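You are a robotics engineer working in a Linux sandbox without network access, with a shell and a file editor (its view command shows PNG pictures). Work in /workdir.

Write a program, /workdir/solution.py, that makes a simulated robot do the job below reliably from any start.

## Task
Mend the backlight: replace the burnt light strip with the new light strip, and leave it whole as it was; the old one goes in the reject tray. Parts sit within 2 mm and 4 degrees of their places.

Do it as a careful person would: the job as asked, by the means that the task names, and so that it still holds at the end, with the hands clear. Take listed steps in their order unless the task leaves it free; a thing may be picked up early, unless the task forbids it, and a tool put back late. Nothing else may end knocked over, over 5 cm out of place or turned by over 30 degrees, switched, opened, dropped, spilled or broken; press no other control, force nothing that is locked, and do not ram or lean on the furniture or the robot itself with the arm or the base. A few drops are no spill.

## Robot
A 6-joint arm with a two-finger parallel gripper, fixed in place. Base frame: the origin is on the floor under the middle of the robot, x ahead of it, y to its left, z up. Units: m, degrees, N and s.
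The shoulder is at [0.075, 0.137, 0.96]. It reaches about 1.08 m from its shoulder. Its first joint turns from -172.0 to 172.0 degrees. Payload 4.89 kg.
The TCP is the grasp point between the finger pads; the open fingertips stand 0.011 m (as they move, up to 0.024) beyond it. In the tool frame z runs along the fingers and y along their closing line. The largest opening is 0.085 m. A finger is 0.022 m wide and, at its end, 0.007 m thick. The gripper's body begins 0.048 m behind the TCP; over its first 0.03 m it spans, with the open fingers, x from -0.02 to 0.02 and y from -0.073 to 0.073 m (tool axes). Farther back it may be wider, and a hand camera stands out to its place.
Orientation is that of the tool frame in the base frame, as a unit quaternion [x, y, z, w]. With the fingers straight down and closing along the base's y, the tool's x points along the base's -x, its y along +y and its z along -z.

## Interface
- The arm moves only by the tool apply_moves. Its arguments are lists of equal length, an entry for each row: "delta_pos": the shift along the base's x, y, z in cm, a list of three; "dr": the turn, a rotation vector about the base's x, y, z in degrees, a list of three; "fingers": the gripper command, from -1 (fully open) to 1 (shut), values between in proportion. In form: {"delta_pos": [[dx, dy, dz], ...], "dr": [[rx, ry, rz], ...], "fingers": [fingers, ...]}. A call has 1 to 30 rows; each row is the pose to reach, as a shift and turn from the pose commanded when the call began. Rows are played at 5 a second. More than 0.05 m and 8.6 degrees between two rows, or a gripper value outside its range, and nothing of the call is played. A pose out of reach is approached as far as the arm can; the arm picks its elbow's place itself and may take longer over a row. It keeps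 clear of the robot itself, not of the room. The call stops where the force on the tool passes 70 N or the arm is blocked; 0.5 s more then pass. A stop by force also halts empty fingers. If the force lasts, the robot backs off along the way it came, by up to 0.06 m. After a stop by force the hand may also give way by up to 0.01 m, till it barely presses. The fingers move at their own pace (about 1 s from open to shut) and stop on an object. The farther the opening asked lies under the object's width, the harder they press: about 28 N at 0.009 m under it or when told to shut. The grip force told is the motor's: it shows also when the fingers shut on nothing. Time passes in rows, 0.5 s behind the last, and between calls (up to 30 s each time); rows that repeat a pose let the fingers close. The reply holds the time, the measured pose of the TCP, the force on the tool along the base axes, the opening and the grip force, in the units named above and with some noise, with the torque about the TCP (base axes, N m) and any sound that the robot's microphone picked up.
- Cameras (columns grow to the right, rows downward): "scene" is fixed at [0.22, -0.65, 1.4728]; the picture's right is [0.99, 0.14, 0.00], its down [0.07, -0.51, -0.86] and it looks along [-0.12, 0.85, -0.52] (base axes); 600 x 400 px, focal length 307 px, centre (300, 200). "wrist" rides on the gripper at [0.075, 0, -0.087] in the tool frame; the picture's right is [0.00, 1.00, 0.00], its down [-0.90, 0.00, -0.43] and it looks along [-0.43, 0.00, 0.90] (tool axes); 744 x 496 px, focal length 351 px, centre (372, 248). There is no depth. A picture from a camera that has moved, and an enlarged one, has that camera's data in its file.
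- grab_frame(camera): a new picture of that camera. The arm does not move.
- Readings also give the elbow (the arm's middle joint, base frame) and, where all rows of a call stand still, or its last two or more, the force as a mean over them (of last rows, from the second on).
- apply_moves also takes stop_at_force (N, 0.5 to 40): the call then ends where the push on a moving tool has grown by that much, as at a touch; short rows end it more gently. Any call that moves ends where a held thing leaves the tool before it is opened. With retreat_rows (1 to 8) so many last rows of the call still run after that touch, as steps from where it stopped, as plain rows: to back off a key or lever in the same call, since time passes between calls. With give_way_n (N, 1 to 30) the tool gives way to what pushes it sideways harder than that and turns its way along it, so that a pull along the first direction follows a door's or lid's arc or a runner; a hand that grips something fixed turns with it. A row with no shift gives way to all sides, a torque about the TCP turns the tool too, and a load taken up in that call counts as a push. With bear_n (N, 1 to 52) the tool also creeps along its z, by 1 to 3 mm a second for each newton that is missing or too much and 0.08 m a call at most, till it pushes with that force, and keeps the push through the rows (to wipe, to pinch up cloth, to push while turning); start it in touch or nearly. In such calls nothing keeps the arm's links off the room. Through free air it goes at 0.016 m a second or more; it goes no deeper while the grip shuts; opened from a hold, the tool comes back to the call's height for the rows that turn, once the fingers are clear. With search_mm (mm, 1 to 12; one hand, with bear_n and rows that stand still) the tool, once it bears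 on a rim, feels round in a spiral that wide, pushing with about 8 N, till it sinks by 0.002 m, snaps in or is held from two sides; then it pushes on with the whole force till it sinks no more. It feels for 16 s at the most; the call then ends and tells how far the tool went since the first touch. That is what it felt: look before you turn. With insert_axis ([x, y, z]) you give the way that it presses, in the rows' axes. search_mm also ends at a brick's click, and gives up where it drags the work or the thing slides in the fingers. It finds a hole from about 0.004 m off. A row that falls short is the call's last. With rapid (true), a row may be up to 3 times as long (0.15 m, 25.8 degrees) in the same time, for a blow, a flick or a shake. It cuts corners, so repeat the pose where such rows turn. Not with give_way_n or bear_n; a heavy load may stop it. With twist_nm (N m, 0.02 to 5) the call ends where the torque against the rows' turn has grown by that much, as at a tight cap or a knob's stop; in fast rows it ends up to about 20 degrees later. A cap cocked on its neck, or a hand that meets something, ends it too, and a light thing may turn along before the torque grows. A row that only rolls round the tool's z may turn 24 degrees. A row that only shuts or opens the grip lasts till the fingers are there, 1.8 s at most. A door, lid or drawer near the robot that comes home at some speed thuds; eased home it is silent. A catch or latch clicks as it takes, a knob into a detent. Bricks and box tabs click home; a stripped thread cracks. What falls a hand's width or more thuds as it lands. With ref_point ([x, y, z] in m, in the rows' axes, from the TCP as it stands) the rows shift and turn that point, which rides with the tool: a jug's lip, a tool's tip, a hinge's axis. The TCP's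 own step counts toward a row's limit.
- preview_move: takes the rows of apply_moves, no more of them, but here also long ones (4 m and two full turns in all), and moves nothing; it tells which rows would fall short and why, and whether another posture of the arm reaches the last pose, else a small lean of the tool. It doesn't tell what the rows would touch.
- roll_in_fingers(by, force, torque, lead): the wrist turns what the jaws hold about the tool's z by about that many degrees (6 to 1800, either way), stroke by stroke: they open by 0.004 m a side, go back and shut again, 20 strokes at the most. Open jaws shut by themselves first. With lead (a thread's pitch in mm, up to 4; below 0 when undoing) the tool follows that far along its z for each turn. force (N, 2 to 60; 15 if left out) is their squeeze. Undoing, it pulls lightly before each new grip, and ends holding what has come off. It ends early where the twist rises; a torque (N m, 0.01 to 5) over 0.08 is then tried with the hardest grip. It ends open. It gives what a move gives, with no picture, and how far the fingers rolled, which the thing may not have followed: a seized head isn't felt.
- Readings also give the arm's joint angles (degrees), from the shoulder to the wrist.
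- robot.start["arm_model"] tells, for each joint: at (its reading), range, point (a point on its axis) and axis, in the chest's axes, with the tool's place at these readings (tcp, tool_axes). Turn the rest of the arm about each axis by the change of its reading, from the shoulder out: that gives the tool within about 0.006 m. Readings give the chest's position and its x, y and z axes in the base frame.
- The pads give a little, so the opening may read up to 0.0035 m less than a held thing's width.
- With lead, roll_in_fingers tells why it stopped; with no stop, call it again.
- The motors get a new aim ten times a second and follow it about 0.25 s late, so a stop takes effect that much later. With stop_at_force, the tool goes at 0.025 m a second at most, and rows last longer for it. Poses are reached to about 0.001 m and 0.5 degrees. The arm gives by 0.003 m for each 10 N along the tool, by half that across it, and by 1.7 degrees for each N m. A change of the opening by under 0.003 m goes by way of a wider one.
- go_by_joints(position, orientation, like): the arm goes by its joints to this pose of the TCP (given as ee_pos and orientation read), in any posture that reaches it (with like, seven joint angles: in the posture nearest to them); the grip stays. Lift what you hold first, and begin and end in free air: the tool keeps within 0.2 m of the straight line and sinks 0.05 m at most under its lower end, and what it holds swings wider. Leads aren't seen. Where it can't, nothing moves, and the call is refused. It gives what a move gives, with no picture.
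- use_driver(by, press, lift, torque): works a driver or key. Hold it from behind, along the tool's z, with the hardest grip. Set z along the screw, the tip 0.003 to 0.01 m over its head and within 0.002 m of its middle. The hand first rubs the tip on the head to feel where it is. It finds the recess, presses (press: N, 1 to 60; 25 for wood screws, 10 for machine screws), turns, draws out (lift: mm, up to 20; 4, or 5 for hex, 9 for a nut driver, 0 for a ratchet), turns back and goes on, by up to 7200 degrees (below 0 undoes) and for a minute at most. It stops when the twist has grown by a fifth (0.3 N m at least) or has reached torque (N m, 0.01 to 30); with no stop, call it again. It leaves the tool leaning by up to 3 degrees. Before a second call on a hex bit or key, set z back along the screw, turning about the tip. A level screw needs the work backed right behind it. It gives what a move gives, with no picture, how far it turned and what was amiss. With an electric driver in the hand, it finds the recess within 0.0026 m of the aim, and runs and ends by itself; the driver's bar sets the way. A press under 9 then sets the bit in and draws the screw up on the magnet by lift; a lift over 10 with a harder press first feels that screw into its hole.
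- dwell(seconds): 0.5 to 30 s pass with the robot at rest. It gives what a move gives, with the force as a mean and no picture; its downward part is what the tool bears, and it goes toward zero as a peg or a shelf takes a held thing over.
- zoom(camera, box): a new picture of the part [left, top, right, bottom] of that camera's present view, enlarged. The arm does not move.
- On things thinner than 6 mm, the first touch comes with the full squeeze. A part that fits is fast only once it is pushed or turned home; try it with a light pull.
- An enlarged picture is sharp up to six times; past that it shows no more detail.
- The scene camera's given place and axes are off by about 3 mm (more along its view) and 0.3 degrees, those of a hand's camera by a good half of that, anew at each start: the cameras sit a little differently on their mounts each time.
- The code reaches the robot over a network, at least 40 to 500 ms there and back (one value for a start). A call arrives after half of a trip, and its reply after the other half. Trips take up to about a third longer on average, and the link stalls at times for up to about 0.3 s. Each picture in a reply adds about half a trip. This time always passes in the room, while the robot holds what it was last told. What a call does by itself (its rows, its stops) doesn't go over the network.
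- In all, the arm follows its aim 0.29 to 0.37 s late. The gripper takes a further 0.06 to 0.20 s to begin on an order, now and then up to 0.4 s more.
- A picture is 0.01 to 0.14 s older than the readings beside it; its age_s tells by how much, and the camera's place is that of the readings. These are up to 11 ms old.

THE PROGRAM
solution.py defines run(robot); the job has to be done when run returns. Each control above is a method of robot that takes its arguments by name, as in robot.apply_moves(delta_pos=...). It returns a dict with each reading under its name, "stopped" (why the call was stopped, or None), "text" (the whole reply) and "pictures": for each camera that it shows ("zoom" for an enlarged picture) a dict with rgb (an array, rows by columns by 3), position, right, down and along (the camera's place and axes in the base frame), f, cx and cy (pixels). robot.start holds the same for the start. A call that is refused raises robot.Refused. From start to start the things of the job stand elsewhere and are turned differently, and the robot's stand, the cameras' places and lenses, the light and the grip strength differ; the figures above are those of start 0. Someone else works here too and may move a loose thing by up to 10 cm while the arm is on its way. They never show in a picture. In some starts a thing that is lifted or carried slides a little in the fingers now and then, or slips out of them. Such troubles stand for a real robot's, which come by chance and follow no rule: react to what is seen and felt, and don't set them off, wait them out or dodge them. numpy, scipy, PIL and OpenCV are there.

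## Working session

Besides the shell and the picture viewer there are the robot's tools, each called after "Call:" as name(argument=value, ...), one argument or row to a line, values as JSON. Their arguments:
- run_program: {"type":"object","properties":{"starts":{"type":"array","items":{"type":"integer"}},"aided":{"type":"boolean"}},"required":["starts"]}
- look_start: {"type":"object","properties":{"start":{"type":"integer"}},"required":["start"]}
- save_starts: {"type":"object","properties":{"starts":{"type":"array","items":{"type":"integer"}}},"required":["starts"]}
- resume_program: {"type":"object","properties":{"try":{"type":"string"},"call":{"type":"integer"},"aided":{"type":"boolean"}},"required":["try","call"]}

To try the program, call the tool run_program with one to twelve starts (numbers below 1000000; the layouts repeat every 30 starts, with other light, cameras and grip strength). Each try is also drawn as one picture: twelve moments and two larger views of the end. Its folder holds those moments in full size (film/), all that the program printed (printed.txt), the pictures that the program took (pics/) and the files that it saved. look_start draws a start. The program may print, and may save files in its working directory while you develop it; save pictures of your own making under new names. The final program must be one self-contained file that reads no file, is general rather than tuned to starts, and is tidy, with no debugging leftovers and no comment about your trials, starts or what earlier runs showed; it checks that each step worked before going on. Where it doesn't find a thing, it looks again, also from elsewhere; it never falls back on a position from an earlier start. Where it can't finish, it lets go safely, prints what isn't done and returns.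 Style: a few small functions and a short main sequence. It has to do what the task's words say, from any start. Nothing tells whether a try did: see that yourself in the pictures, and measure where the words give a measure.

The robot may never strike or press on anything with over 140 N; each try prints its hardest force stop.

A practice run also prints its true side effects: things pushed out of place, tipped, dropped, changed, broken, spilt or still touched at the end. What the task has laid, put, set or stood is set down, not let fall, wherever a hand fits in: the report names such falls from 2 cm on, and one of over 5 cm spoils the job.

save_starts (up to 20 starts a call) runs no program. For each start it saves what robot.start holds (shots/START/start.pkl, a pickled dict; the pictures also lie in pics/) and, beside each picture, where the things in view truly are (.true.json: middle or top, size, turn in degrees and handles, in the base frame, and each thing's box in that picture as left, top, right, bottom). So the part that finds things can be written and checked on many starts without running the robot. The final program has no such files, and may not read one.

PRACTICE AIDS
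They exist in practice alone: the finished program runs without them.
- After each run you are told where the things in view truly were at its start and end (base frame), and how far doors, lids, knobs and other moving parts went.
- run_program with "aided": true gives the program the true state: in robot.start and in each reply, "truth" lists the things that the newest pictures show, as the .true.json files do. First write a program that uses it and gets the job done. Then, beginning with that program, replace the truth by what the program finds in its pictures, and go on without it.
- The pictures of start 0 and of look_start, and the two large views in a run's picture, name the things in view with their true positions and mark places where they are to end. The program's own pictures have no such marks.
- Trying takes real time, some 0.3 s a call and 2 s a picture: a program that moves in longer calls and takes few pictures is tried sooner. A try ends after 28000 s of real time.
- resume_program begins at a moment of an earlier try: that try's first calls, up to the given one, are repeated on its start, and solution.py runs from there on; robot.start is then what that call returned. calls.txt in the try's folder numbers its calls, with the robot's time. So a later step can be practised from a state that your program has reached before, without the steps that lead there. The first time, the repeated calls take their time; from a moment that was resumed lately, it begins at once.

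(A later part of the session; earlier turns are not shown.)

Call:
run_program(
  starts=[152,153,154,155,156,157,40213,517388,903271,77777,250009,666101],
)

```text
start 152: the program ran to its end; ended at 446 s after 270 calls; force stops 0; side effects: none; picture: runs/035_start152/film.png
truly, at the start (base frame, m): light strip middle [0.477, 0.477, 0.779], turned -45.0 degrees; new light strip middle [0.339, 0.7, 0.757], turned 45.0 degrees; light strip middle [0.562, 0.562, 0.779], turned -45.0 degrees; support pin middle [0.536, 0.419, 0.783], turned -45.0 degrees; support pin middle [0.578, 0.461, 0.783], turned -45.0 degrees; support pin middle [0.62, 0.504, 0.783], turned -45.0 degrees; burnt light strip middle [0.52, 0.52, 0.779], turned -45.0 degrees; reject tray top [0.734, 0.323, 0.744], turned -42.0 degrees; green plug middle [0.741, 0.133, 0.745], turned -45.0 degrees; yellow plug middle [0.773, 0.101, 0.745], turned -45.0 degrees; red plug middle [0.805, 0.069, 0.745], turned -45.0 degrees
truly, at the end (base frame, m): light strip middle [0.477, 0.478, 0.779], turned -45.0 degrees; new light strip middle [0.52, 0.52, 0.779], turned -45.0 degrees; light strip middle [0.562, 0.562, 0.779], turned -45.0 degrees; support pin middle [0.536, 0.419, 0.783], turned -45.0 degrees; support pin middle [0.578, 0.462, 0.782], turned -18.0 degrees; support pin middle [0.62, 0.504, 0.783], turned -45.0 degrees; burnt light strip middle [0.734, 0.324, 0.749], turned 48.0 degrees; reject tray top [0.734, 0.323, 0.744], turned -42.0 degrees; reject tray middle [0.734, 0.323, 0.753], turned -42.0 degrees; green loom middle [0.824, 0.216, 0.743]; green plug middle [0.906, 0.299, 0.745], turned -45.0 degrees; yellow loom middle [0.856, 0.184, 0.743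]; yellow plug middle [0.938, 0.267, 0.745], turned -45.0 degrees; green plug middle [0.741, 0.133, 0.745], turned -45.0 degrees; red loom middle [0.887, 0.152, 0.743]; red plug middle [0.97, 0.235, 0.745], turned -45.0 degrees
The backlight is mended.

start 153: the program ran to its end; ended at 506 s after 268 calls; force stops 0; side effects: none; picture: runs/035_start153/film.png
truly, at the start (base frame, m): light strip middle [0.477, 0.336, 0.779], turned -45.0 degrees; new light strip middle [0.339, 0.559, 0.757], turned 45.0 degrees; light strip middle [0.562, 0.421, 0.779], turned -45.0 degrees; burnt light strip middle [0.52, 0.378, 0.779], turned -45.0 degrees; reject tray top [0.772, 0.184, 0.744], turned -58.0 degrees; green plug middle [0.741, -0.008, 0.745], turned -45.0 degrees; yellow plug middle [0.773, -0.04, 0.745], turned -45.0 degrees; red plug middle [0.805, -0.072, 0.745], turned -45.0 degrees
truly, at the end (base frame, m): light strip middle [0.477, 0.336, 0.779], turned -45.0 degrees; new light strip middle [0.52, 0.378, 0.779], turned -45.0 degrees; light strip middle [0.562, 0.421, 0.779], turned -45.0 degrees; support pin middle [0.578, 0.32, 0.782], turned -44.0 degrees; support pin middle [0.62, 0.363, 0.783], turned -45.0 degrees; burnt light strip middle [0.771, 0.185, 0.749], turned 32.0 degrees; reject tray top [0.772, 0.183, 0.744], turned -58.0 degrees; reject tray middle [0.772, 0.183, 0.753], turned -58.0 degrees; green plug middle [0.906, 0.157, 0.745], turned -45.0 degrees; green loom middle [0.824, 0.074, 0.743]; yellow plug middle [0.938, 0.125, 0.745], turned -45.0 degrees; yellow loom middle [0.856, 0.043, 0.743]; red plug middle [0.97, 0.094, 0.745], turned -45.0 degrees; red loom middle [0.887, 0.011, 0.743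]; leaflet middle [0.685, 0.544, 0.883], turned -45.0 degrees; backlight panel middle [0.52, 0.378, 0.769], turned -45.0 degrees
The backlight is mended.

start 154: the program ran to its end; ended at 547 s after 267 calls; force stops 0; side effects: none; picture: runs/035_start154/film.png
truly, at the start (base frame, m): light strip middle [0.442, 0.442, 0.779], turned -45.0 degrees; new light strip middle [0.304, 0.665, 0.757], turned 45.0 degrees; light strip middle [0.527, 0.527, 0.779], turned -45.0 degrees; support pin middle [0.5, 0.384, 0.783], turned -45.0 degrees; support pin middle [0.543, 0.426, 0.783], turned -45.0 degrees; burnt light strip middle [0.484, 0.484, 0.779], turned -45.0 degrees; reject tray top [0.754, 0.313, 0.744], turned -59.0 degrees; green plug middle [0.706, 0.098, 0.745], turned -45.0 degrees; yellow plug middle [0.737, 0.066, 0.745], turned -45.0 degrees; red plug middle [0.769, 0.034, 0.745], turned -45.0 degrees; green loom middle [0.789, 0.18, 0.743]; yellow loom middle [0.82, 0.149, 0.743]; reject tray middle [0.754, 0.313, 0.753], turned -59.0 degrees; red loom middle [0.852, 0.117, 0.743]; green plug middle [0.871, 0.263, 0.745], turned -45.0 degrees; yellow plug middle [0.903, 0.231, 0.745], turned -45.0 degrees
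truly, at the end (base frame, m): light strip middle [0.442, 0.442, 0.779], turned -45.0 degrees; new light strip middle [0.485, 0.484, 0.779], turned -45.0 degrees; light strip middle [0.527, 0.527, 0.779], turned -45.0 degrees; support pin middle [0.543, 0.426, 0.782], turned -45.0 degrees; support pin middle [0.585, 0.469, 0.783], turned -45.0 degrees; burnt light strip middle [0.754, 0.314, 0.749], turned 30.0 degrees; reject tray top [0.754, 0.313, 0.744], turned -59.0 degrees; reject tray middle [0.754, 0.313, 0.753], turned -59.0 degrees; green plug middle [0.871, 0.263, 0.745], turned -45.0 degrees; green loom middle [0.789, 0.18, 0.743]; yellow plug middle [0.903, 0.231, 0.745], turned -45.0 degrees; yellow loom middle [0.82, 0.149, 0.743]; red plug middle [0.935, 0.2, 0.745], turned -45.0 degrees; red loom middle [0.852, 0.117, 0.743]; green plug middle [0.706, 0.098, 0.745], turned -45.0 degrees; yellow plug middle [0.737, 0.066, 0.745], turned -45.0 degrees
The backlight is mended.

start 155: the program ran to its end; ended at 553 s after 273 calls; force stops 0; side effects: none; picture: runs/035_start155/film.png
truly, at the start (base frame, m): light strip middle [0.477, 0.407, 0.779], turned -45.0 degrees; new light strip middle [0.339, 0.629, 0.757], turned 45.0 degrees; light strip middle [0.562, 0.491, 0.779], turned -45.0 degrees; support pin middle [0.419, 0.465, 0.783], turned -45.0 degrees; support pin middle [0.536, 0.348, 0.783], turned -45.0 degrees; support pin middle [0.461, 0.507, 0.783], turned -45.0 degrees; support pin middle [0.578, 0.391, 0.783], turned -45.0 degrees; support pin middle [0.504, 0.55, 0.783], turned -45.0 degrees; support pin middle [0.62, 0.433, 0.783], turned -45.0 degrees; burnt light strip middle [0.52, 0.449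, 0.779], turned -45.0 degrees; reject tray top [0.74, 0.244, 0.744], turned -42.0 degrees; backlight panel middle [0.52, 0.449, 0.769], turned -45.0 degrees; reject tray middle [0.74, 0.244, 0.753], turned -42.0 degrees; green plug middle [0.741, 0.062, 0.745], turned -45.0 degrees
truly, at the end (base frame, m): light strip middle [0.477, 0.407, 0.779], turned -45.0 degrees; new light strip middle [0.519, 0.449, 0.779], turned -45.0 degrees; light strip middle [0.562, 0.492, 0.779], turned -45.0 degrees; support pin middle [0.535, 0.349, 0.783], turned -45.0 degrees; support pin middle [0.578, 0.391, 0.782], turned -46.0 degrees; support pin middle [0.62, 0.433, 0.783], turned -45.0 degrees; burnt light strip middle [0.74, 0.247, 0.749], turned 48.0 degrees; reject tray top [0.74, 0.244, 0.744], turned -42.0 degrees; reject tray middle [0.74, 0.244, 0.753], turned -42.0 degrees; green loom middle [0.824, 0.145, 0.743]; green plug middle [0.907, 0.228, 0.745], turned -45.0 degrees; yellow loom middle [0.856, 0.113, 0.743]; yellow plug middle [0.938, 0.196, 0.745], turned -45.0 degrees; red loom middle [0.887, 0.081, 0.743]; red plug middle [0.97, 0.164, 0.745], turned -45.0 degrees; red plug middle [0.805, -0.001, 0.745], turned -45.0 degrees
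The backlight is mended.

start 156: the program ran to its end; ended at 482 s after 266 calls; force stops 0; side effects: none; picture: runs/035_start156/film.png
truly, at the start (base frame, m): light strip middle [0.548, 0.477, 0.779], turned -45.0 degrees; new light strip middle [0.41, 0.7, 0.757], turned 45.0 degrees; light strip middle [0.633, 0.562, 0.779], turned -45.0 degrees; support pin middle [0.49, 0.536, 0.783], turned -45.0 degrees; support pin middle [0.606, 0.419, 0.783], turned -45.0 degrees; support pin middle [0.532, 0.578, 0.783], turned -45.0 degrees; support pin middle [0.575, 0.62, 0.783], turned -45.0 degrees; burnt light strip middle [0.59, 0.52, 0.779], turned -45.0 degrees; reject tray top [0.835, 0.353, 0.744], turned -44.0 degrees
truly, at the end (base frame, m): light strip middle [0.548, 0.477, 0.779], turned -45.0 degrees; new light strip middle [0.591, 0.52, 0.779], turned -45.0 degrees; light strip middle [0.633, 0.562, 0.779], turned -45.0 degrees; support pin middle [0.649, 0.461, 0.782], turned -45.0 degrees; support pin middle [0.691, 0.504, 0.783], turned -45.0 degrees; burnt light strip middle [0.835, 0.355, 0.749], turned 46.0 degrees; reject tray top [0.835, 0.353, 0.744], turned -44.0 degrees; reject tray middle [0.835, 0.353, 0.753], turned -44.0 degrees; green plug middle [0.977, 0.298, 0.745], turned -45.0 degrees; green loom middle [0.895, 0.215, 0.743]; yellow plug middle [1.009, 0.267, 0.745], turned -45.0 degrees; yellow loom middle [0.926, 0.184, 0.743]; red plug middle [1.041, 0.235, 0.745], turned -45.0 degrees; red loom middle [0.958, 0.152, 0.743]; leaflet middle [0.756, 0.687, 0.883], turned -46.0 degrees; backlight panel middle [0.59, 0.52, 0.769], turned -45.0 degrees
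The backlight is mended.

start 157: the program ran to its end; ended at 472 s after 270 calls; force stops 0; side effects: none; picture: runs/035_start157/film.png
truly, at the start (base frame, m): light strip middle [0.442, 0.371, 0.779], turned -45.0 degrees; new light strip middle [0.304, 0.594, 0.757], turned 45.0 degrees; light strip middle [0.527, 0.456, 0.779], turned -45.0 degrees; support pin middle [0.5, 0.313, 0.783], turned -45.0 degrees; support pin middle [0.426, 0.472, 0.783], turned -45.0 degrees; support pin middle [0.543, 0.355, 0.783], turned -45.0 degrees; support pin middle [0.585, 0.398, 0.783], turned -45.0 degrees; burnt light strip middle [0.484, 0.414, 0.779], turned -45.0 degrees; reject tray top [0.753, 0.284, 0.744], turned -46.0 degrees; green plug middle [0.706, 0.027, 0.745], turned -45.0 degrees; yellow plug middle [0.738, -0.005, 0.745], turned -45.0 degrees; green loom middle [0.789, 0.11, 0.743]; reject tray middle [0.753, 0.284, 0.753], turned -46.0 degrees; backlight panel middle [0.484, 0.414, 0.769], turned -45.0 degrees; red plug middle [0.769, -0.037, 0.745], turned -45.0 degrees
truly, at the end (base frame, m): light strip middle [0.442, 0.371, 0.779], turned -45.0 degrees; new light strip middle [0.484, 0.413, 0.779], turned -45.0 degrees; light strip middle [0.527, 0.456, 0.779], turned -45.0 degrees; support pin middle [0.543, 0.355, 0.782], turned -37.0 degrees; support pin middle [0.585, 0.398, 0.783], turned -45.0 degrees; burnt light strip middle [0.755, 0.287, 0.749], turned 45.0 degrees; reject tray top [0.753, 0.284, 0.744], turned -46.0 degrees; reject tray middle [0.753, 0.284, 0.753], turned -46.0 degrees; green plug middle [0.871, 0.192, 0.745], turned -45.0 degrees; yellow plug middle [0.903, 0.161, 0.745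], turned -45.0 degrees; green loom middle [0.789, 0.11, 0.743]; yellow loom middle [0.82, 0.078, 0.743]; red plug middle [0.935, 0.129, 0.745], turned -45.0 degrees; leaflet middle [0.649, 0.579, 0.883], turned -45.0 degrees; red loom middle [0.852, 0.046, 0.743]; green plug middle [0.706, 0.027, 0.745], turned -45.0 degrees
The backlight is mended.

start 40213: the program ran to its end; ended at 485 s after 268 calls; force stops 0; side effects: none; picture: runs/035_start40213/film.png
truly, at the start (base frame, m): light strip middle [0.407, 0.407, 0.779], turned -45.0 degrees; new light strip middle [0.269, 0.629, 0.757], turned 45.0 degrees; light strip middle [0.491, 0.492, 0.779], turned -45.0 degrees; support pin middle [0.348, 0.465, 0.783], turned -45.0 degrees; support pin middle [0.465, 0.348, 0.783], turned -45.0 degrees; support pin middle [0.391, 0.507, 0.783], turned -45.0 degrees; support pin middle [0.507, 0.391, 0.783], turned -45.0 degrees; support pin middle [0.433, 0.55, 0.783], turned -45.0 degrees; support pin middle [0.55, 0.433, 0.783], turned -45.0 degrees; burnt light strip middle [0.449, 0.449, 0.779], turned -45.0 degrees; reject tray top [0.653, 0.254, 0.744], turned -52.0 degrees; backlight panel middle [0.449, 0.449, 0.769], turned -45.0 degrees; leaflet middle [0.603, 0.62, 0.883], turned -46.0 degrees
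truly, at the end (base frame, m): light strip middle [0.407, 0.406, 0.779], turned -45.0 degrees; new light strip middle [0.449, 0.449, 0.779], turned -45.0 degrees; light strip middle [0.491, 0.491, 0.779], turned -45.0 degrees; support pin middle [0.507, 0.391, 0.782], turned -45.0 degrees; support pin middle [0.55, 0.433, 0.783], turned -45.0 degrees; burnt light strip middle [0.654, 0.255, 0.749], turned 37.0 degrees; reject tray top [0.653, 0.254, 0.744], turned -52.0 degrees; reject tray middle [0.653, 0.254, 0.753], turned -52.0 degrees; green loom middle [0.753, 0.145, 0.743]; green plug middle [0.836, 0.228, 0.745], turned -45.0 degrees; yellow loom middle [0.785, 0.113, 0.743]; yellow plug middle [0.868, 0.196, 0.745], turned -45.0 degrees; green plug middle [0.67, 0.062, 0.745], turned -45.0 degrees; red loom middle [0.817, 0.081, 0.743]; yellow plug middle [0.702, 0.031, 0.745], turned -45.0 degrees; red plug middle [0.899, 0.164, 0.745], turned -45.0 degrees
The backlight is mended.

start 517388: the program ran to its end; ended at 478 s after 265 calls; force stops 0; side effects: none; picture: runs/035_start517388/film.png
truly, at the start (base frame, m): light strip middle [0.477, 0.548, 0.779], turned -45.0 degrees; new light strip middle [0.339, 0.771, 0.757], turned 45.0 degrees; light strip middle [0.562, 0.633, 0.779], turned -45.0 degrees; support pin middle [0.419, 0.606, 0.783], turned -45.0 degrees; support pin middle [0.536, 0.49, 0.783], turned -45.0 degrees; support pin middle [0.461, 0.649, 0.783], turned -45.0 degrees; support pin middle [0.504, 0.691, 0.783], turned -45.0 degrees; burnt light strip middle [0.52, 0.59, 0.779], turned -45.0 degrees; reject tray top [0.735, 0.367, 0.744], turned -43.0 degrees; backlight panel middle [0.52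, 0.59, 0.769], turned -45.0 degrees
truly, at the end (base frame, m): light strip middle [0.477, 0.548, 0.779], turned -45.0 degrees; new light strip middle [0.52, 0.59, 0.779], turned -45.0 degrees; light strip middle [0.562, 0.633, 0.779], turned -45.0 degrees; support pin middle [0.536, 0.49, 0.783], turned -45.0 degrees; support pin middle [0.578, 0.532, 0.782], turned -45.0 degrees; support pin middle [0.62, 0.574, 0.783], turned -45.0 degrees; burnt light strip middle [0.736, 0.369, 0.749], turned 47.0 degrees; reject tray top [0.735, 0.367, 0.744], turned -43.0 degrees; reject tray middle [0.735, 0.367, 0.753], turned -43.0 degrees; green loom middle [0.824, 0.286, 0.743]; green plug middle [0.907, 0.369, 0.745], turned -45.0 degrees; yellow loom middle [0.856, 0.255, 0.743]; yellow plug middle [0.938, 0.337, 0.745], turned -45.0 degrees; red loom middle [0.887, 0.223, 0.743]; red plug middle [0.97, 0.305, 0.745], turned -45.0 degrees; backlight panel middle [0.52, 0.59, 0.769], turned -45.0 degrees
The backlight is mended.

start 903271: the program ran to its end; ended at 527 s after 291 calls; force stops 0; side effects: none; picture: runs/035_start903271/film.png
truly, at the start (base frame, m): light strip middle [0.513, 0.513, 0.779], turned -45.0 degrees; new light strip middle [0.375, 0.735, 0.757], turned 45.0 degrees; light strip middle [0.597, 0.598, 0.779], turned -45.0 degrees; support pin middle [0.454, 0.571, 0.783], turned -45.0 degrees; support pin middle [0.571, 0.454, 0.783], turned -45.0 degrees; support pin middle [0.497, 0.614, 0.783], turned -45.0 degrees; support pin middle [0.539, 0.656, 0.783], turned -45.0 degrees; burnt light strip middle [0.555, 0.555, 0.779], turned -45.0 degrees; reject tray top [0.784, 0.35, 0.744], turned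 -42.0 degrees
truly, at the end (base frame, m): light strip middle [0.513, 0.513, 0.779], turned -45.0 degrees; new light strip middle [0.555, 0.555, 0.779], turned -45.0 degrees; light strip middle [0.597, 0.598, 0.779], turned -45.0 degrees; support pin middle [0.613, 0.497, 0.782], turned -71.0 degrees; support pin middle [0.656, 0.539, 0.783], turned -45.0 degrees; burnt light strip middle [0.783, 0.351, 0.749], turned 48.0 degrees; reject tray top [0.784, 0.35, 0.744], turned -42.0 degrees; reject tray middle [0.784, 0.35, 0.753], turned -42.0 degrees; green loom middle [0.859, 0.251, 0.743]; green plug middle [0.942, 0.334, 0.745], turned -45.0 degrees; yellow loom middle [0.891, 0.219, 0.743]; yellow plug middle [0.974, 0.302, 0.745], turned -45.0 degrees; red loom middle [0.923, 0.188, 0.743]; red plug middle [1.005, 0.27, 0.745], turned -45.0 degrees; red plug middle [0.84, 0.105, 0.745], turned -45.0 degrees; backlight panel middle [0.555, 0.555, 0.769], turned -45.0 degrees
Looking again: a move was stopped in row 8: the held thing left the tool; the commanded pose is now the measured one.
The backlight is mended.

start 77777: the program ran to its end; ended at 485 s after 276 calls; force stops 0; side effects: none; picture: runs/035_start77777/film.png
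truly, at the start (base frame, m): light strip middle [0.548, 0.477, 0.779], turned -45.0 degrees; new light strip middle [0.41, 0.7, 0.757], turned 45.0 degrees; light strip middle [0.633, 0.562, 0.779], turned -45.0 degrees; support pin middle [0.49, 0.536, 0.783], turned -45.0 degrees; support pin middle [0.606, 0.419, 0.783], turned -45.0 degrees; support pin middle [0.532, 0.578, 0.783], turned -45.0 degrees; support pin middle [0.649, 0.461, 0.783], turned -45.0 degrees; support pin middle [0.575, 0.62, 0.783], turned -45.0 degrees; support pin middle [0.691, 0.504, 0.783], turned -45.0 degrees; burnt light strip middle [0.59, 0.52, 0.779], turned -45.0 degrees; reject tray top [0.831, 0.375, 0.744], turned -42.0 degrees; backlight panel middle [0.59, 0.52, 0.769], turned -45.0 degrees
truly, at the end (base frame, m): light strip middle [0.548, 0.477, 0.779], turned -45.0 degrees; new light strip middle [0.591, 0.52, 0.779], turned -45.0 degrees; light strip middle [0.633, 0.562, 0.779], turned -45.0 degrees; support pin middle [0.649, 0.461, 0.782], turned -47.0 degrees; support pin middle [0.691, 0.504, 0.783], turned -45.0 degrees; burnt light strip middle [0.831, 0.375, 0.749], turned 48.0 degrees; reject tray top [0.831, 0.375, 0.744], turned -42.0 degrees; reject tray middle [0.831, 0.375, 0.753], turned -42.0 degrees; green plug middle [0.977, 0.298, 0.745], turned -45.0 degrees; green loom middle [0.895, 0.215, 0.743]; yellow plug middle [1.009, 0.267, 0.745], turned -45.0 degrees; yellow loom middle [0.926, 0.184, 0.743]; red plug middle [1.041, 0.235, 0.745], turned -45.0 degrees; leaflet middle [0.743, 0.689, 0.883], turned -47.0 degrees; red loom middle [0.958, 0.152, 0.743]; backlight panel middle [0.591, 0.52, 0.769], turned -45.0 degrees
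The backlight is mended.

start 250009: the program ran to its end; ended at 434 s after 268 calls; force stops 0; side effects: none; picture: runs/035_start250009/film.png
truly, at the start (base frame, m): light strip middle [0.406, 0.477, 0.779], turned -45.0 degrees; new light strip middle [0.269, 0.7, 0.757], turned 45.0 degrees; light strip middle [0.491, 0.562, 0.779], turned -45.0 degrees; support pin middle [0.465, 0.419, 0.783], turned -45.0 degrees; support pin middle [0.507, 0.461, 0.783], turned -45.0 degrees; burnt light strip middle [0.449, 0.52, 0.779], turned -45.0 degrees; reject tray top [0.678, 0.339, 0.744], turned -49.0 degrees; green plug middle [0.67, 0.133, 0.745], turned -45.0 degrees; yellow plug middle [0.702, 0.101, 0.745], turned -45.0 degrees; red plug middle [0.734, 0.069, 0.745], turned -45.0 degrees; green loom middle [0.753, 0.216, 0.743]; yellow loom middle [0.785, 0.184, 0.743]; reject tray middle [0.678, 0.339, 0.753], turned -49.0 degrees; red loom middle [0.817, 0.152, 0.743]
truly, at the end (base frame, m): light strip middle [0.406, 0.477, 0.779], turned -45.0 degrees; new light strip middle [0.449, 0.519, 0.779], turned -45.0 degrees; light strip middle [0.491, 0.562, 0.779], turned -45.0 degrees; support pin middle [0.507, 0.462, 0.782], turned -45.0 degrees; support pin middle [0.55, 0.504, 0.783], turned -45.0 degrees; burnt light strip middle [0.677, 0.339, 0.749], turned 41.0 degrees; reject tray top [0.678, 0.339, 0.744], turned -49.0 degrees; reject tray middle [0.678, 0.339, 0.753], turned -49.0 degrees; green plug middle [0.836, 0.299, 0.745], turned -45.0 degrees; green loom middle [0.753, 0.216, 0.743]; yellow plug middle [0.868, 0.267, 0.745], turned -45.0 degrees; yellow loom middle [0.785, 0.184, 0.743]; green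 plug middle [0.67, 0.133, 0.745], turned -45.0 degrees; red plug middle [0.899, 0.235, 0.745], turned -45.0 degrees; red loom middle [0.817, 0.152, 0.743]; yellow plug middle [0.702, 0.101, 0.745], turned -45.0 degrees
The backlight is mended.

start 666101: the program ran to its end; ended at 471 s after 267 calls; force stops 0; side effects: none; picture: runs/035_start666101/film.png
truly, at the start (base frame, m): light strip middle [0.548, 0.477, 0.779], turned -45.0 degrees; new light strip middle [0.41, 0.7, 0.757], turned 45.0 degrees; light strip middle [0.633, 0.562, 0.779], turned -45.0 degrees; support pin middle [0.49, 0.536, 0.783], turned -45.0 degrees; support pin middle [0.606, 0.419, 0.783], turned -45.0 degrees; support pin middle [0.532, 0.578, 0.783], turned -45.0 degrees; support pin middle [0.575, 0.62, 0.783], turned -45.0 degrees; burnt light strip middle [0.59, 0.52, 0.779], turned -45.0 degrees; reject tray top [0.805, 0.3, 0.744], turned -40.0 degrees
truly, at the end (base frame, m): light strip middle [0.548, 0.477, 0.779], turned -45.0 degrees; new light strip middle [0.59, 0.52, 0.779], turned -45.0 degrees; light strip middle [0.633, 0.562, 0.779], turned -45.0 degrees; support pin middle [0.607, 0.419, 0.783], turned -45.0 degrees; support pin middle [0.649, 0.461, 0.782], turned -44.0 degrees; support pin middle [0.691, 0.504, 0.783], turned -45.0 degrees; burnt light strip middle [0.805, 0.302, 0.749], turned 50.0 degrees; reject tray top [0.805, 0.3, 0.744], turned -40.0 degrees; reject tray middle [0.805, 0.3, 0.753], turned -40.0 degrees; green loom middle [0.895, 0.215, 0.743]; green plug middle [0.977, 0.298, 0.745], turned -45.0 degrees; yellow loom middle [0.926, 0.184, 0.743]; yellow plug middle [1.009, 0.267, 0.745],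 turned -45.0 degrees; red loom middle [0.958, 0.152, 0.743]; red plug middle [1.041, 0.235, 0.745], turned -45.0 degrees; backlight panel middle [0.591, 0.52, 0.769], turned -45.0 degrees
The backlight is mended.
```

```bash
cd /workdir && cmp solution.py dev/v2_solution.py && echo same && wc -l solution.py && ls runs | tail -15 && ls runs/035_start903271 && cat runs/035_start903271/printed.txt && cut -c1-260 runs/035_start903271/calls.txt
```

```text
same
744 solution.py
034_start149
034_start150
034_start151
035_start152
035_start153
035_start154
035_start155
035_start156
035_start157
035_start250009
035_start40213
035_start517388
035_start666101
035_start77777
035_start903271
calls.txt
film
film.png
pics
printed.txt
solution.py
Looking again: a move was stopped in row 8: the held thing left the tool; the commanded pose is now the measured one.
The backlight is mended.
1 2.0 s apply_moves
2 2.2 s grab_frame
3 2.5 s zoom
4 6.6 s apply_moves
5 6.9 s grab_frame
6 10.6 s apply_moves
7 10.8 s grab_frame
8 12.0 s apply_moves
9 15.6 s apply_moves
10 15.8 s grab_frame
11 19.5 s apply_moves
12 19.7 s grab_frame
13 22.1 s apply_moves
14 22.3 s grab_frame
15 23.6 s apply_moves
16 27.3 s apply_moves
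17 27.4 s grab_frame
18 29.0 s apply_moves
19 31.1 s apply_moves
20 31.2 s grab_frame
21 36.8 s apply_moves
22 37.0 s grab_frame
23 40.8 s apply_moves
24 41.0 s grab_frame
25 43.0 s apply_moves
26 44.4 s apply_moves
27 44.6 s zoom
28 46.5 s apply_moves
29 46.7 s zoom
30 48.6 s apply_moves
31 50.7 s apply_moves
32 52.5 s apply_moves
33 55.1 s apply_moves
34 57.5 s apply_moves
35 61.1 s apply_moves
36 64.1 s apply_moves
37 67.0 s apply_moves
38 68.8 s apply_moves
39 70.6 s apply_moves
40 72.0 s apply_moves
41 73.5 s apply_moves
42 73.7 s zoom
43 75.6 s apply_moves
44 75.8 s zoom
45 77.0 s apply_moves
46 79.6 s apply_moves
47 81.0 s apply_moves
48 81.2 s zoom
49 83.1 s apply_moves
50 83.3 s zoom
51 85.2 s apply_moves
52 87.2 s apply_moves
53 89.1 s apply_moves
54 91.7 s apply_moves
55 94.3 s apply_moves
56 97.9 s apply_moves
57 100.9 s apply_moves
58 103.8 s apply_moves
59 105.6 s apply_moves
60 107.5 s apply_moves
61 108.8 s apply_moves
62 110.3 s apply_moves
63 110.5 s zoom
64 112.4 s apply_moves
65 112.6 s zoom
66 114.4 s apply_moves
67 115.8 s apply_moves
68 117.6 s apply_moves
69 119.6 s apply_moves
70 121.4 s apply_moves
71 124.1 s apply_moves
72 126.6 s apply_moves
73 128.8 s apply_moves
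74 130.2 s apply_moves
75 133.6 s apply_moves
76 135.2 s apply_moves
77 136.8 s apply_moves
78 139.4 s apply_moves
79 141.2 s apply_moves
80 143.0 s apply_moves
81 144.8 s apply_moves
82 147.2 s apply_moves
83 147.4 s grab_frame
84 149.0 s apply_moves
85 151.0 s apply_moves
86 151.2 s grab_frame
87 155.5 s apply_moves
88 155.7 s grab_frame
89 159.5 s apply_moves
90 159.7 s grab_frame
91 160.9 s apply_moves
92 163.3 s apply_moves
93 163.5 s grab_frame
94 165.0 s apply_moves
95 166.8 s apply_moves
96 167.0 s grab_frame
97 171.0 s apply_moves
98 171.2 s grab_frame
99 175.0 s apply_moves
100 175.2 s grab_frame
101 177.0 s apply_moves
102 178.6 s apply_moves
103 180.6 s apply_moves
104 182.4 s apply_moves
105 185.1 s apply_moves
106 187.5 s apply_moves
107 189.7 s apply_moves
108 191.7 s apply_moves
109 193.8 s apply_moves
110 196.2 s apply_moves
111 198.1 s apply_moves
112 199.7 s apply_moves
113 201.6 s apply_moves
114 204.0 s apply_moves
115 204.2 s grab_frame
116 205.8 s apply_moves
117 207.9 s apply_moves
118 208.0 s grab_frame
119 211.9 s apply_moves
120 212.1 s grab_frame
121 215.8 s apply_moves
122 216.0 s grab_frame
123 217.8 s apply_moves
124 219.4 s apply_moves
125 221.5 s apply_moves
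126 223.3 s apply_moves
127 225.9 s apply_moves
128 228.3 s apply_moves
129 230.6 s apply_moves
130 232.6 s apply_moves
131 237.0 s apply_moves
132 237.2 s grab_frame
133 239.7 s apply_moves
134 242.2 s apply_moves
135 244.0 s apply_moves
136 246.0 s apply_moves
137 247.8 s apply_moves
138 251.5 s apply_moves
139 251.7 s grab_frame
140 253.2 s apply_moves
141 255.3 s apply_moves
142 255.4 s grab_frame
143 258.2 s apply_moves
144 258.3 s grab_frame
145 262.1 s apply_moves
146 262.3 s grab_frame
147 263.5 s apply_moves
148 267.1 s apply_moves
149 267.3 s grab_frame
150 270.7 s apply_moves
151 272.1 s apply_moves
152 272.4 s zoom
153 274.3 s apply_moves
154 274.5 s zoom
155 276.7 s apply_moves
156 280.3 s apply_moves
157 280.5 s grab_frame
158 285.6 s apply_moves
159 285.8 s grab_frame
160 289.5 s apply_moves
161 289.7 s grab_frame
162 291.0 s apply_moves
163 292.4 s apply_moves
164 292.6 s zoom
165 294.6 s apply_moves
166 294.8 s zoom
167 296.6 s apply_moves
168 298.0 s apply_moves
169 300.0 s apply_moves
170 301.9 s apply_moves
171 304.5 s apply_moves
172 307.1 s apply_moves
173 311.0 s apply_moves
174 312.0 s apply_moves
175 316.0 s apply_moves
176 316.2 s grab_frame
177 318.4 s apply_moves
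178 318.6 s zoom
179 320.0 s apply_moves
180 322.2 s apply_moves
181 323.4 s apply_moves
182 325.6 s apply_moves
183 327.0 s apply_moves
184 329.3 s apply_moves
185 330.7 s apply_moves
186 333.0 s apply_moves
187 335.2 s apply_moves
188 338.8 s apply_moves
189 341.2 s apply_moves
190 343.0 s apply_moves
191 344.8 s apply_moves
192 346.7 s apply_moves
193 350.3 s apply_moves
194 350.5 s grab_frame
195 353.9 s apply_moves
196 355.3 s apply_moves
197 355.5 s zoom
198 357.5 s apply_moves
199 357.6 s zoom
200 359.9 s apply_moves
201 363.5 s apply_moves
202 363.7 s grab_frame
203 367.1 s apply_moves
204 368.4 s apply_moves
205 368.6 s zoom
206 370.6 s apply_moves
207 370.8 s zoom
208 373.0 s apply_moves
209 376.6 s apply_moves
210 376.8 s grab_frame
211 382.5 s apply_moves
212 382.7 s grab_frame
213 386.4 s apply_moves
214 386.6 s grab_frame
215 388.6 s apply_moves
216 390.0 s apply_moves
217 390.2 s zoom
218 392.1 s apply_moves
219 392.3 s zoom
220 393.9 s apply_moves
221 395.9 s apply_moves
222 397.8 s apply_moves
223 400.4 s apply_moves
224 403.0 s apply_moves
225 406.8 s apply_moves
226 407.8 s apply_moves
227 410.6 s apply_moves
228 410.8 s grab_frame
229 412.9 s apply_moves
230 413.1 s zoom
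231 414.5 s apply_moves
232 416.7 s apply_moves
233 418.1 s apply_moves
234 420.3 s apply_moves
235 422.4 s apply_moves
236 426.2 s apply_moves
237 428.6 s apply_moves
238 430.4 s apply_moves
239 432.2 s apply_moves
240 434.1 s apply_moves
241 437.7 s apply_moves
242 437.9 s grab_frame
243 441.3 s apply_moves
244 442.7 s apply_moves
245 442.9 s zoom
246 444.8 s apply_moves
247 445.0 s zoom
248 446.6 s apply_moves
249 450.2 s apply_moves
250 450.4 s grab_frame
251 452.0 s apply_moves
252 455.6 s apply_moves
253 455.8 s grab_frame
254 457.7 s apply_moves
255 457.9 s grab_frame
256 459.6 s apply_moves
257 463.0 s apply_moves
258 463.2 s grab_frame
259 468.0 s apply_moves
260 468.3 s grab_frame
261 472.0 s apply_moves
262 472.2 s grab_frame
263 474.2 s apply_moves
264 475.6 s apply_moves
265 477.7 s apply_moves
266 479.5 s apply_moves
267 482.1 s apply_moves
268 484.7 s apply_moves
269 486.9 s apply_moves
270 487.9 s apply_moves
271 491.8 s apply_moves
272 495.4 s apply_moves
273 497.6 s apply_moves
274 499.4 s apply_moves
275 501.9 s apply_moves
276 503.7 s apply_moves
277 507.1 s apply_moves
278 507.3 s grab_frame
279 508.9 s apply_moves
280 512.5 s apply_moves
281 512.7 s grab_frame
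282 514.5 s apply_moves
283 514.7 s grab_frame
284 516.9 s apply_moves
285 518.3 s apply_moves
286 518.6 s grab_frame
287 519.7 s apply_moves
288 522.9 s apply_moves
289 524.3 s apply_moves
290 524.5 s grab_frame
291 526.5 s apply_moves
```

```bash
cd /workdir && sed -n 1,400p solution.py
```

```text
"""Replaces the burnt light strip of a backlight panel.

The two support pins cannot stand by themselves, so they are only unsnapped and
ride out in the burnt strip, which waits across a corner of the panel until the
new strip is in and the pins have been moved over.
"""
import contextlib
import functools
import itertools

import cv2
import numpy as np
from scipy import ndimage
from scipy.optimize import least_squares, minimize
from scipy.spatial.transform import Rotation

UP = np.array([0.0, 0.0, 1.0])
BENCH_GUESS = 0.74

# A strip's frame lies in the middle of its top face, x towards its plug.
# The panel's frame is that of its middle strip; a pin's lies under its flange.
OUTER_ROWS = (-0.06, 0.06)
LENSES = np.array([-0.11, -0.055, 0.0, 0.055, 0.11])
HOLES = (0.0825, -0.0825)
PLUG = np.array([0.129, 0.0, 0.005])
DOT_Z, DARK_LENS_Z = 0.0076, 0.0025
RIM_Z, FLOOR_Z, BENCH_Z = 0.012, -0.008, -0.036
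PANEL_HALF = (0.18, 0.115)
STRIP_WIDTH, STRIP_THICKNESS, LENS_WIDTH, PIN_WIDTH, PIN_STEM = 0.016, 0.002, 0.015, 0.009, 0.0067
PIN_PROFILE = (((0.0015, 0.0044), (0.0122, 0.0044), (0.020, 0.0011)),
               ((0.0, 0.00685), (0.0015, 0.00685)),
               ((-0.007, 0.001), (-0.0055, 0.002), (0.0, 0.002)))
TRAY_SIZE, TRAY_RIM, TRAY_FLOOR = (0.31, 0.095), 0.026, 0.004

FINGERTIP, FULL_OPENING = 0.0242, 0.085
STRIP_GRIP, LENS_GRIP, PIN_GRIP = FINGERTIP - 0.0065, FINGERTIP, FINGERTIP + 0.003
STRIP_HOLDS = (0.0, 0.028, -0.028, 0.055, -0.055)
STRIP_CARRY_Z, PIN_CARRY_Z, TRAVEL_Z = 0.049, 0.062, 0.08
PARKING = (-0.136, 0.071, RIM_Z + STRIP_THICKNESS, 45)
SEARCH_PLACES = ((0, 0.07, 90), (0, 0, 0), (0.25, 0, 0), (-0.2, 0, 0), (0, -0.04, 90), (0.25, 0.05, 90), (-0.28, 0.05, 90))
TRIES = 6

# How far x, y, z, yaw, pitch and roll of a guess at the panel may be off.
ROUGH, ON_BENCH, NUDGED = (0.02, 0.02, 0.02, 5, 0, 0), (0.02, 0.02, 0, 5, 0, 0), (0.003, 0.003, 0, 0.5, 0, 0)


class Trouble(Exception):
    """A step did not work out; a new look may lead to another try."""


# ---------------------------------------------------------------- geometry

class Pose:
    def __init__(self, place=(0, 0, 0), turn=Rotation.identity()):
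        self.place, self.turn = np.array(place, float), turn

    def __call__(self, points):
        return self.place + np.asarray(points, float) @ self.turn.as_matrix().T

    def __mul__(self, other):
        return Pose(self(other.place), self.turn * other.turn)

    def inv(self):
        return Pose(-self.turn.inv().apply(self.place), self.turn.inv())

    def raised(self, height):
        return Pose(self.place + height * UP, self.turn)

    def way_to(self, other):
        """The shift and the rotation vector, in degrees, that lead to the other pose."""
        return np.array([other.place - self.place, (other.turn * self.turn.inv()).as_rotvec(degrees=True)])

    def moved(self, way):
        return Pose(self.place + way[0], Rotation.from_rotvec(way[1], degrees=True) * self.turn)

    @property
    def heading(self):
        return bearing(self.turn.apply([1, 0, 0]))

    @property
    def tilt(self):
        return np.degrees(np.arccos(np.clip(self.turn.apply(UP)[2], -1, 1)))


def at(x=0.0, y=0.0, z=0.0, yaw=0.0, pitch=0.0, roll=0.0):
    return Pose((x, y, z), Rotation.from_euler("ZYX", [yaw, pitch, roll], degrees=True))


def bearing(vector):
    return np.degrees(np.arctan2(vector[1], vector[0]))


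def length(vectors):
    return np.linalg.norm(vectors, axis=-1)


def sits_at(thing, seat, metres, degrees):
    return bool((length(seat.way_to(thing)) < (metres, degrees)).all())


def wrist_twist(tool):
    """About the last joint's angle: 0 with the hand camera towards the robot."""
    return (bearing(tool.place) - 8 - tool.heading) % 360 - 180


def lens_points(rows=(0.0,), height=DOT_Z):
    return np.array([[x, y, height] for y in rows for x in LENSES])


# ---------------------------------------------------------------- pictures

class View:
    """A picture with the pose of its camera."""

    def __init__(self, picture, tool, mount):
        self.tool, self.camera = tool, tool * mount
        self.rgb = picture["rgb"].astype(np.float32) / 255
        soft = blur(self.rgb, 1.2) + 0.03
        self.grey, self.blueness = soft.mean(2), np.log(soft[..., 2] / soft[..., 0])
        self.darkness = blur(0.1 / (self.rgb.mean(2) + 0.15), 1.2)
        self.focal, self.centre = picture["f"], np.array([picture["cx"], picture["cy"]]) - 0.5

    def project(self, points):
        local = (points - self.camera.place) @ self.camera.turn.as_matrix()
        return self.centre + self.focal * local[..., :2] / np.maximum(local[..., 2:], 1e-3)

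    def on_level(self, pixels, z):
        flat = (np.reshape(pixels, (-1, 2)) - self.centre) / self.focal
        rays = np.c_[flat, np.ones(len(flat))] @ self.camera.turn.as_matrix().T
        return self.camera.place + rays * (z - self.camera.place[2]) / np.minimum(rays[:, 2:], -1e-3)

    def plan(self, middle, half, pitch):
        """The picture redrawn from above on the level of `middle`, and each cell's place."""
        steps = np.arange(-half, half, pitch)
        cells = middle + np.stack([*np.meshgrid(steps, steps), np.zeros((len(steps),) * 2)], -1)
        pixels = self.project(cells).astype(np.float32)
        seen = cv2.remap(np.ones(self.rgb.shape[:2], np.uint8), pixels, None, cv2.INTER_NEAREST)
        return cv2.remap(self.rgb, pixels, None, cv2.INTER_LINEAR, borderMode=cv2.BORDER_REPLICATE), cells, seen


def camera_pose(picture):
    return Pose(picture["position"], Rotation.from_matrix(np.transpose([picture[k] for k in ("right", "down", "along")])))


def blur(image, sigma):
    return cv2.GaussianBlur(image, (0, 0), sigma)


def sample(image, pixels):
    rows_first = np.moveaxis(np.atleast_2d(pixels), -1, 0)[::-1]
    return ndimage.map_coordinates(image, rows_first, order=1, mode="nearest").reshape(np.shape(pixels)[:-1])


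def coloured(rgb, hue, spread, saturation):
    h, s, v = cv2.split(cv2.cvtColor(blur(rgb, 0.8), cv2.COLOR_RGB2HSV))
    return ((abs((h - hue + 180) % 360 - 180) < spread) & (s > saturation) & (v > 0.12)).astype(np.uint8)


def orange(rgb):
    return coloured(rgb, 23, 10, 0.66)


def red(rgb):
    return coloured(rgb, 0, 11, 0.52)


def lens_marks(view, middle, half, dark=False):
    """Pixels that look like the yellow dot of a sound lens, or like a burnt lens."""
    pitch, sigma, radius, least = (0.001, 4.5, 12, 0.3) if dark else (0.0005, 2.0, 9, 0.05)
    rgb, cells, seen = view.plan(middle, half, pitch)
    value = np.maximum(rgb[..., 0], rgb[..., 2]) + 0.05
    signal = blur(-np.log(value) if dark else (rgb[..., 1] - rgb[..., 2]) / value, 1.4)
    peak = blur(signal, sigma) - blur(signal, 1.5 * sigma)
    i, j = np.nonzero((peak == cv2.dilate(peak, np.ones((9, 9)))) & (peak > least / 10) & (dark | (value > 0.2))
                      & (cv2.erode(seen, np.ones((2 * radius + 1,) * 2), borderValue=0) > 0))
    ring = [signal[i + round(radius * np.sin(a)), j + round(radius * np.cos(a))] for a in np.arange(16) * np.pi / 8]
    stands_out = signal[i, j] - np.sort(ring, 0)[-4 if dark else -1] > least
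    i, j = i[stands_out], j[stands_out]
    shift = [(a - b) / (2 * (a + b - 2 * peak[i, j]) - 1e-9)
             for a, b in ((peak[i, j - 1], peak[i, j + 1]), (peak[i - 1, j], peak[i + 1, j]))]
    return view.project(cells[i, j] + pitch * np.c_[shift[0], shift[1], np.zeros(len(i))])


def pair_up(view, points, marks, reach):
    """Which points have a mark within `reach` metres, and those marks."""
    if not len(marks):
        return np.zeros(len(points), bool), marks
    gaps = length(view.project(points)[:, None] - marks) * length(points - view.camera.place)[:, None] / view.focal
    found = gaps.min(1) < reach
    return found, marks[gaps.argmin(1)[found]]


def fit(pose, sightings, slack):
    """Moves `pose` so that its points meet their pixels; `slack` says how far each of its six figures may be off.

    A sighting is (view, points, pixels) or, for an outline, (view, points, pixels, normals).
    """
    def misses(change):
        moved, parts = pose * at(*change * slack), []
        for view, points, pixels, *normals in sightings:
            gaps = view.project(moved(points)) - pixels
            parts.append((gaps * normals[0]).sum(1) if normals else gaps.ravel() / 0.4)
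        return np.concatenate(parts)

    def costs(change):
        gaps = misses(change)
        return np.r_[gaps / (1 + gaps ** 2 / 4) ** 0.25, change]
    best = least_squares(costs, np.zeros(6), xtol=1e-5, ftol=1e-5).x
    return pose * at(*best * slack), abs(misses(best))


def spot_panel(view, z):
    """Rough poses of the panel at that height, known by its three orange sockets in a row."""
    _, _, stats, middles = cv2.connectedComponentsWithStats(cv2.dilate(orange(view.rgb), np.ones((3, 3))))
    sockets = view.on_level(middles[1:][stats[1:, cv2.CC_STAT_AREA] > 30], z + PLUG[2])
    for left, right in itertools.permutations(sockets, 2):
        middle = (left + right) / 2
        if abs(length(left - right) - 0.12) < 0.02 and length(sockets - middle).min() < 0.012:
            yield at(*middle, yaw=bearing(left - right) - 90) * at(*-PLUG)


def calibrate(panel, mount, sightings):
    """The panel's pose and the camera's true place on the hand, from views in several directions."""
    def unpack(x):
        return panel * at(*x[:3] / 1000, x[3]), mount * at(*x[4:7] / 1000, *x[7:] / 5)

    def misses(x):
        moved, shifted = unpack(x)
        for view, _, _ in sightings:
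            view.camera = view.tool * shifted
        return np.concatenate([(view.project(moved(points)) - pixels).ravel() / 0.3
                               for view, points, pixels in sightings] + [x[4:] / 2])
    best = least_squares(misses, np.zeros(10), loss="soft_l1")
    if np.median(abs(best.fun)) > 1.5:
        raise Trouble("the views of the panel do not agree")
    return unpack(best.x)


def strip_marks(view, middle, half, burnt):
    return lens_marks(view, middle, half), lens_marks(view, middle, half, True) if burnt else np.zeros((0, 2))


def strip_sighting(view, strip, marks, reach):
    """The strip's lenses among the (sound, burnt) marks."""
    sound, sound_pixels = pair_up(view, strip(lens_points()), marks[0], reach)
    rest = lens_points(height=DARK_LENS_Z)[~sound]
    burnt, burnt_pixels = pair_up(view, strip(rest), marks[1], reach)
    return view, np.r_[lens_points()[sound], rest[burnt]], np.r_[sound_pixels, burnt_pixels]


def shows_strip(view, strip, burnt):
    """Whether an even board with a plug is seen there, and dark lenses if and only if it is burnt."""
    board = view.project(strip([[x, y, 0] for x in (-0.037, -0.027, -0.018, 0.018, 0.027, 0.037) for y in (-0.003, 0.003)]))
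    shades = np.sort(sample(view.grey, board))
    lenses = np.median([sample(view.grey, view.project(strip(lens_points(height=0.005) + [x, y, 0])))
                        for x in (-0.002, 0.002) for y in (-0.002, 0.002)], 0)
    plug = np.median(sample(view.blueness, board)) - sample(view.blueness, view.project(strip(PLUG)))
    return plug > 0.4 and shades[2] > 0.7 * shades[6] and burnt == (sum(lenses < 0.53 * shades[6]) > 1)


def spot_strips(view, middle, half, burnt):
    """Poses of the burnt or the sound strips in view, best first: rows of evenly spaced lenses."""
    marks, strips = strip_marks(view, middle, half, burnt), []
    places = view.on_level(np.concatenate(marks), middle[2])
    for (a, b), (first, last) in itertools.product(itertools.permutations(places, 2), ((4, 0), (4, 1), (3, 0))):
        scale = (LENSES[first] - LENSES[last]) / max(length(a - b), 1e-3)
        if 0.85 < scale < 1.18 and sum(length(np.linspace(a, b, first - last + 1)[:, None] - places).min(1) < 0.01) > 3:
            lens = at(*view.camera.place + (a - view.camera.place) * scale, yaw=bearing(a - b))
            guess = lens * at(-LENSES[first], 0, -DOT_Z)
            sighting = strip_sighting(view, guess, marks, 0.01)
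            strip, misses = fit(guess, [sighting], [0.05, 0.05, 0.05, 10, 5, 0])
            if len(sighting[1]) > 3 and misses.mean() < 3 and strip.tilt < 25 and shows_strip(view, strip, burnt):
                strips.append((misses.mean() - len(misses), strip))
    return [strip for _, strip in sorted(strips, key=lambda s: s[0])]


def spot_tray(view, middle):
    """The pose of the largest red patch, and whether it is the whole tray."""
    rgb, cells, seen = view.plan(middle, 0.5, 0.002)
    patch = ndimage.binary_fill_holes(cv2.morphologyEx(red(rgb) & seen, cv2.MORPH_CLOSE, np.ones((3, 3))))
    patch = cv2.morphologyEx(patch.astype(np.uint8), cv2.MORPH_OPEN, cv2.getStructuringElement(cv2.MORPH_ELLIPSE, (17, 17)))
    outlines, _ = cv2.findContours(patch, cv2.RETR_EXTERNAL, cv2.CHAIN_APPROX_SIMPLE)
    if not outlines:
        return None, False
    (column, row), sides, angle = cv2.minAreaRect(max(outlines, key=cv2.contourArea))
    tray = at(*cells[round(row), round(column)], yaw=angle + 90 * (sides[0] < sides[1]))
    return tray, abs(np.sort(sides)[::-1] * 0.002 - TRAY_SIZE).max() < 0.012


PIN_PARTS = [np.array([[r * np.cos(a), r * np.sin(a), z] for z, r in part for a in np.arange(24) * np.pi / 12])
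             for part in PIN_PROFILE]


def pin_outline(view, pin, parts):
    """The points of a pin in that pose that make its outline, and the outward normals in the picture."""
    corners = [part[cv2.convexHull(view.project(pin(part)).astype(np.float32), returnPoints=False)[:, 0]]
               for part in parts]
    hulls = [view.project(pin(points)) for points in corners]
    sides = [np.roll(hull, -1, 0) - hull for hull in hulls]
    outward = [side[:, ::-1] * [1, -1] / (length(side)[:, None] + 1e-9) for side in sides]
    points, normals = [], []
    for k, count in zip(range(len(parts)), (70, 56, 28)):
        ends = np.cumsum(length(sides[k]))
        way = (np.arange(count) + 0.5) / count * ends[-1]
        i = np.searchsorted(ends, way)
        share = ((ends[i] - way) / length(sides[k][i]))[:, None]
        spots = corners[k][i] * share + np.roll(corners[k], -1, 0)[i] * (1 - share)
        free = np.all([(view.project(pin(spots)) @ outward[m].T - (hulls[m] * outward[m]).sum(1)).max(1) > 0
                       for m in range(len(parts)) if m != k], 0)
        points.append(spots[free])
        normals.append(outward[k][i][free])
    return np.concatenate(points), np.concatenate(normals)


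def pin_sighting(view, pin, reach, held):
    """Where the pin ends, within `reach` metres of its expected outline. It is bluish, and dark between the pads."""
    points, normals = pin_outline(view, pin, (PIN_PARTS[0], PIN_PARTS[1][24:]) if held else PIN_PARTS)
    signal = view.darkness if held else view.blueness
    if held:
        between_pads = abs(view.tool.inv()(pin(points))[:, 1]) < 0.003
        points, normals = points[between_pads], normals[between_pads]
    steps = np.linspace(-1, 1, 61) * reach * view.focal / length(pin.place - view.camera.place)
    pixels = view.project(pin(points))[:, None] + steps[:, None] * normals[:, None]
    drop = sample(signal, pixels - 2 * normals[:, None]) - sample(signal, pixels + 2 * normals[:, None])
    best = (np.sqrt(np.maximum(drop, 0)) * (1 - 0.4 * np.linspace(-1, 1, 61) ** 2)).argmax(1)
    edge = np.arange(len(best)), best
    clear = drop[edge] > 0.03
    return (view, points[clear], pixels[edge][clear], normals[clear]), len(points)


def fit_pin(views, pin, slack, held=False):
    """The pin's pose near a guess, and the share of its outline that the pictures bear out."""
    guess = pin
    for reach in (0.004, 0.003, 0.002, 0.001, 0.0005):
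        sightings, counts = zip(*[pin_sighting(view, pin, reach, held) for view in views])
        pin, misses = fit(guess, sightings, slack)
    return pin, np.sum(misses < 4) / max(sum(counts), 1)


def fit_panel(view, panel, least, slack=ROUGH):
    """The panel's pose near a guess, from at least so many lenses of its outer strips, and that sighting."""
    points, marks = lens_points(OUTER_ROWS), lens_marks(view, panel([0, 0, DOT_Z]), 0.16)
    for reach in (0.02, 0.002):
        found, pixels = pair_up(view, panel(points), marks, reach)
        if found.sum() < least:
            raise Trouble("the panel is not where it was expected")
        panel, _ = fit(panel, [(view, points[found], pixels)], slack)
    return panel, (view, points[found], pixels)


# ---------------------------------------------------------------- the hand

class Hand:
    """The gripper and its camera."""

    def __init__(self, robot):
        self.robot, self.reply = robot, robot.start
        self.aim, self.opening, self.safe_z, self.taken_at = self.pose, FULL_OPENING, self.pose.place[2], None
        self.mount = self.pose.inv() * camera_pose(robot.start["pictures"]["wrist"])

    @property
    def pose(self):
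        return Pose(self.reply["ee_pos"], Rotation.from_quat(self.reply["orientation"]))

    def call(self, control, **arguments):
        try:
            return getattr(self.robot, control)(**arguments)
        except self.robot.Refused as refusal:
            raise Trouble(f"{control} was refused: {refusal}")

    def look(self, middle=None, span=None):
        """A picture, enlarged to show `span` metres around `middle` if these are given."""
        if middle is None:
            return View(self.call("grab_frame", camera="wrist")["pictures"]["wrist"], self.pose, self.mount)
        whole = View(self.robot.start["pictures"]["wrist"], self.pose, self.mount)
        size = np.array(whole.rgb.shape[1::-1])
        box = size * np.clip(span * whole.focal / length(middle - whole.camera.place) / size[1], 1 / 6, 1)
        corner = np.clip(whole.project(middle) - box / 2, 0, size - box).astype(int)
        reply = self.call("zoom", camera="wrist", box=[int(v) for v in np.r_[corner, corner + box]])
        return View(reply["pictures"]["zoom"], self.pose, self.mount)

    def move(self, goal, pace=0.03, touch=None, rest=2):
        """Goes straight to `goal` at `pace` metres a row, or till it feels `touch` newtons. Tells whether it got there.

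        A wide open hand is only out to look, so it may fall short of a goal that is out of reach.
        """
        start, way = self.aim, self.aim.way_to(goal)
        rows = max(1, int(np.ceil(max(length(way[0]) / pace, length(way[1]) / min(8, 500 * pace)))))
        shares = np.minimum(np.arange(1, min(rows + rest, 30) + 1) / rows, 1)
        self.reply = self.call(
            "apply_moves", delta_pos=np.outer(shares, 100 * way[0]).tolist(), dr=np.outer(shares, way[1]).tolist(),
            fingers=[1 - 2 * self.opening / FULL_OPENING] * len(shares), **({"stop_at_force": touch} if touch else {}))
        stopped, self.aim = self.reply["stopped"], start.moved(shares[-1] * way)
        if stopped:
            whole, done = (np.r_[shift, spin / 500] for shift, spin in (way, start.way_to(self.pose)))
            self.aim = start.moved(np.clip(done @ whole / (whole @ whole + 1e-12), 0, shares[-1]) * way)
            if "as was asked" in stopped:
                return False
        if stopped or "out of reach" in self.reply["text"]:
            self.aim = self.pose
```

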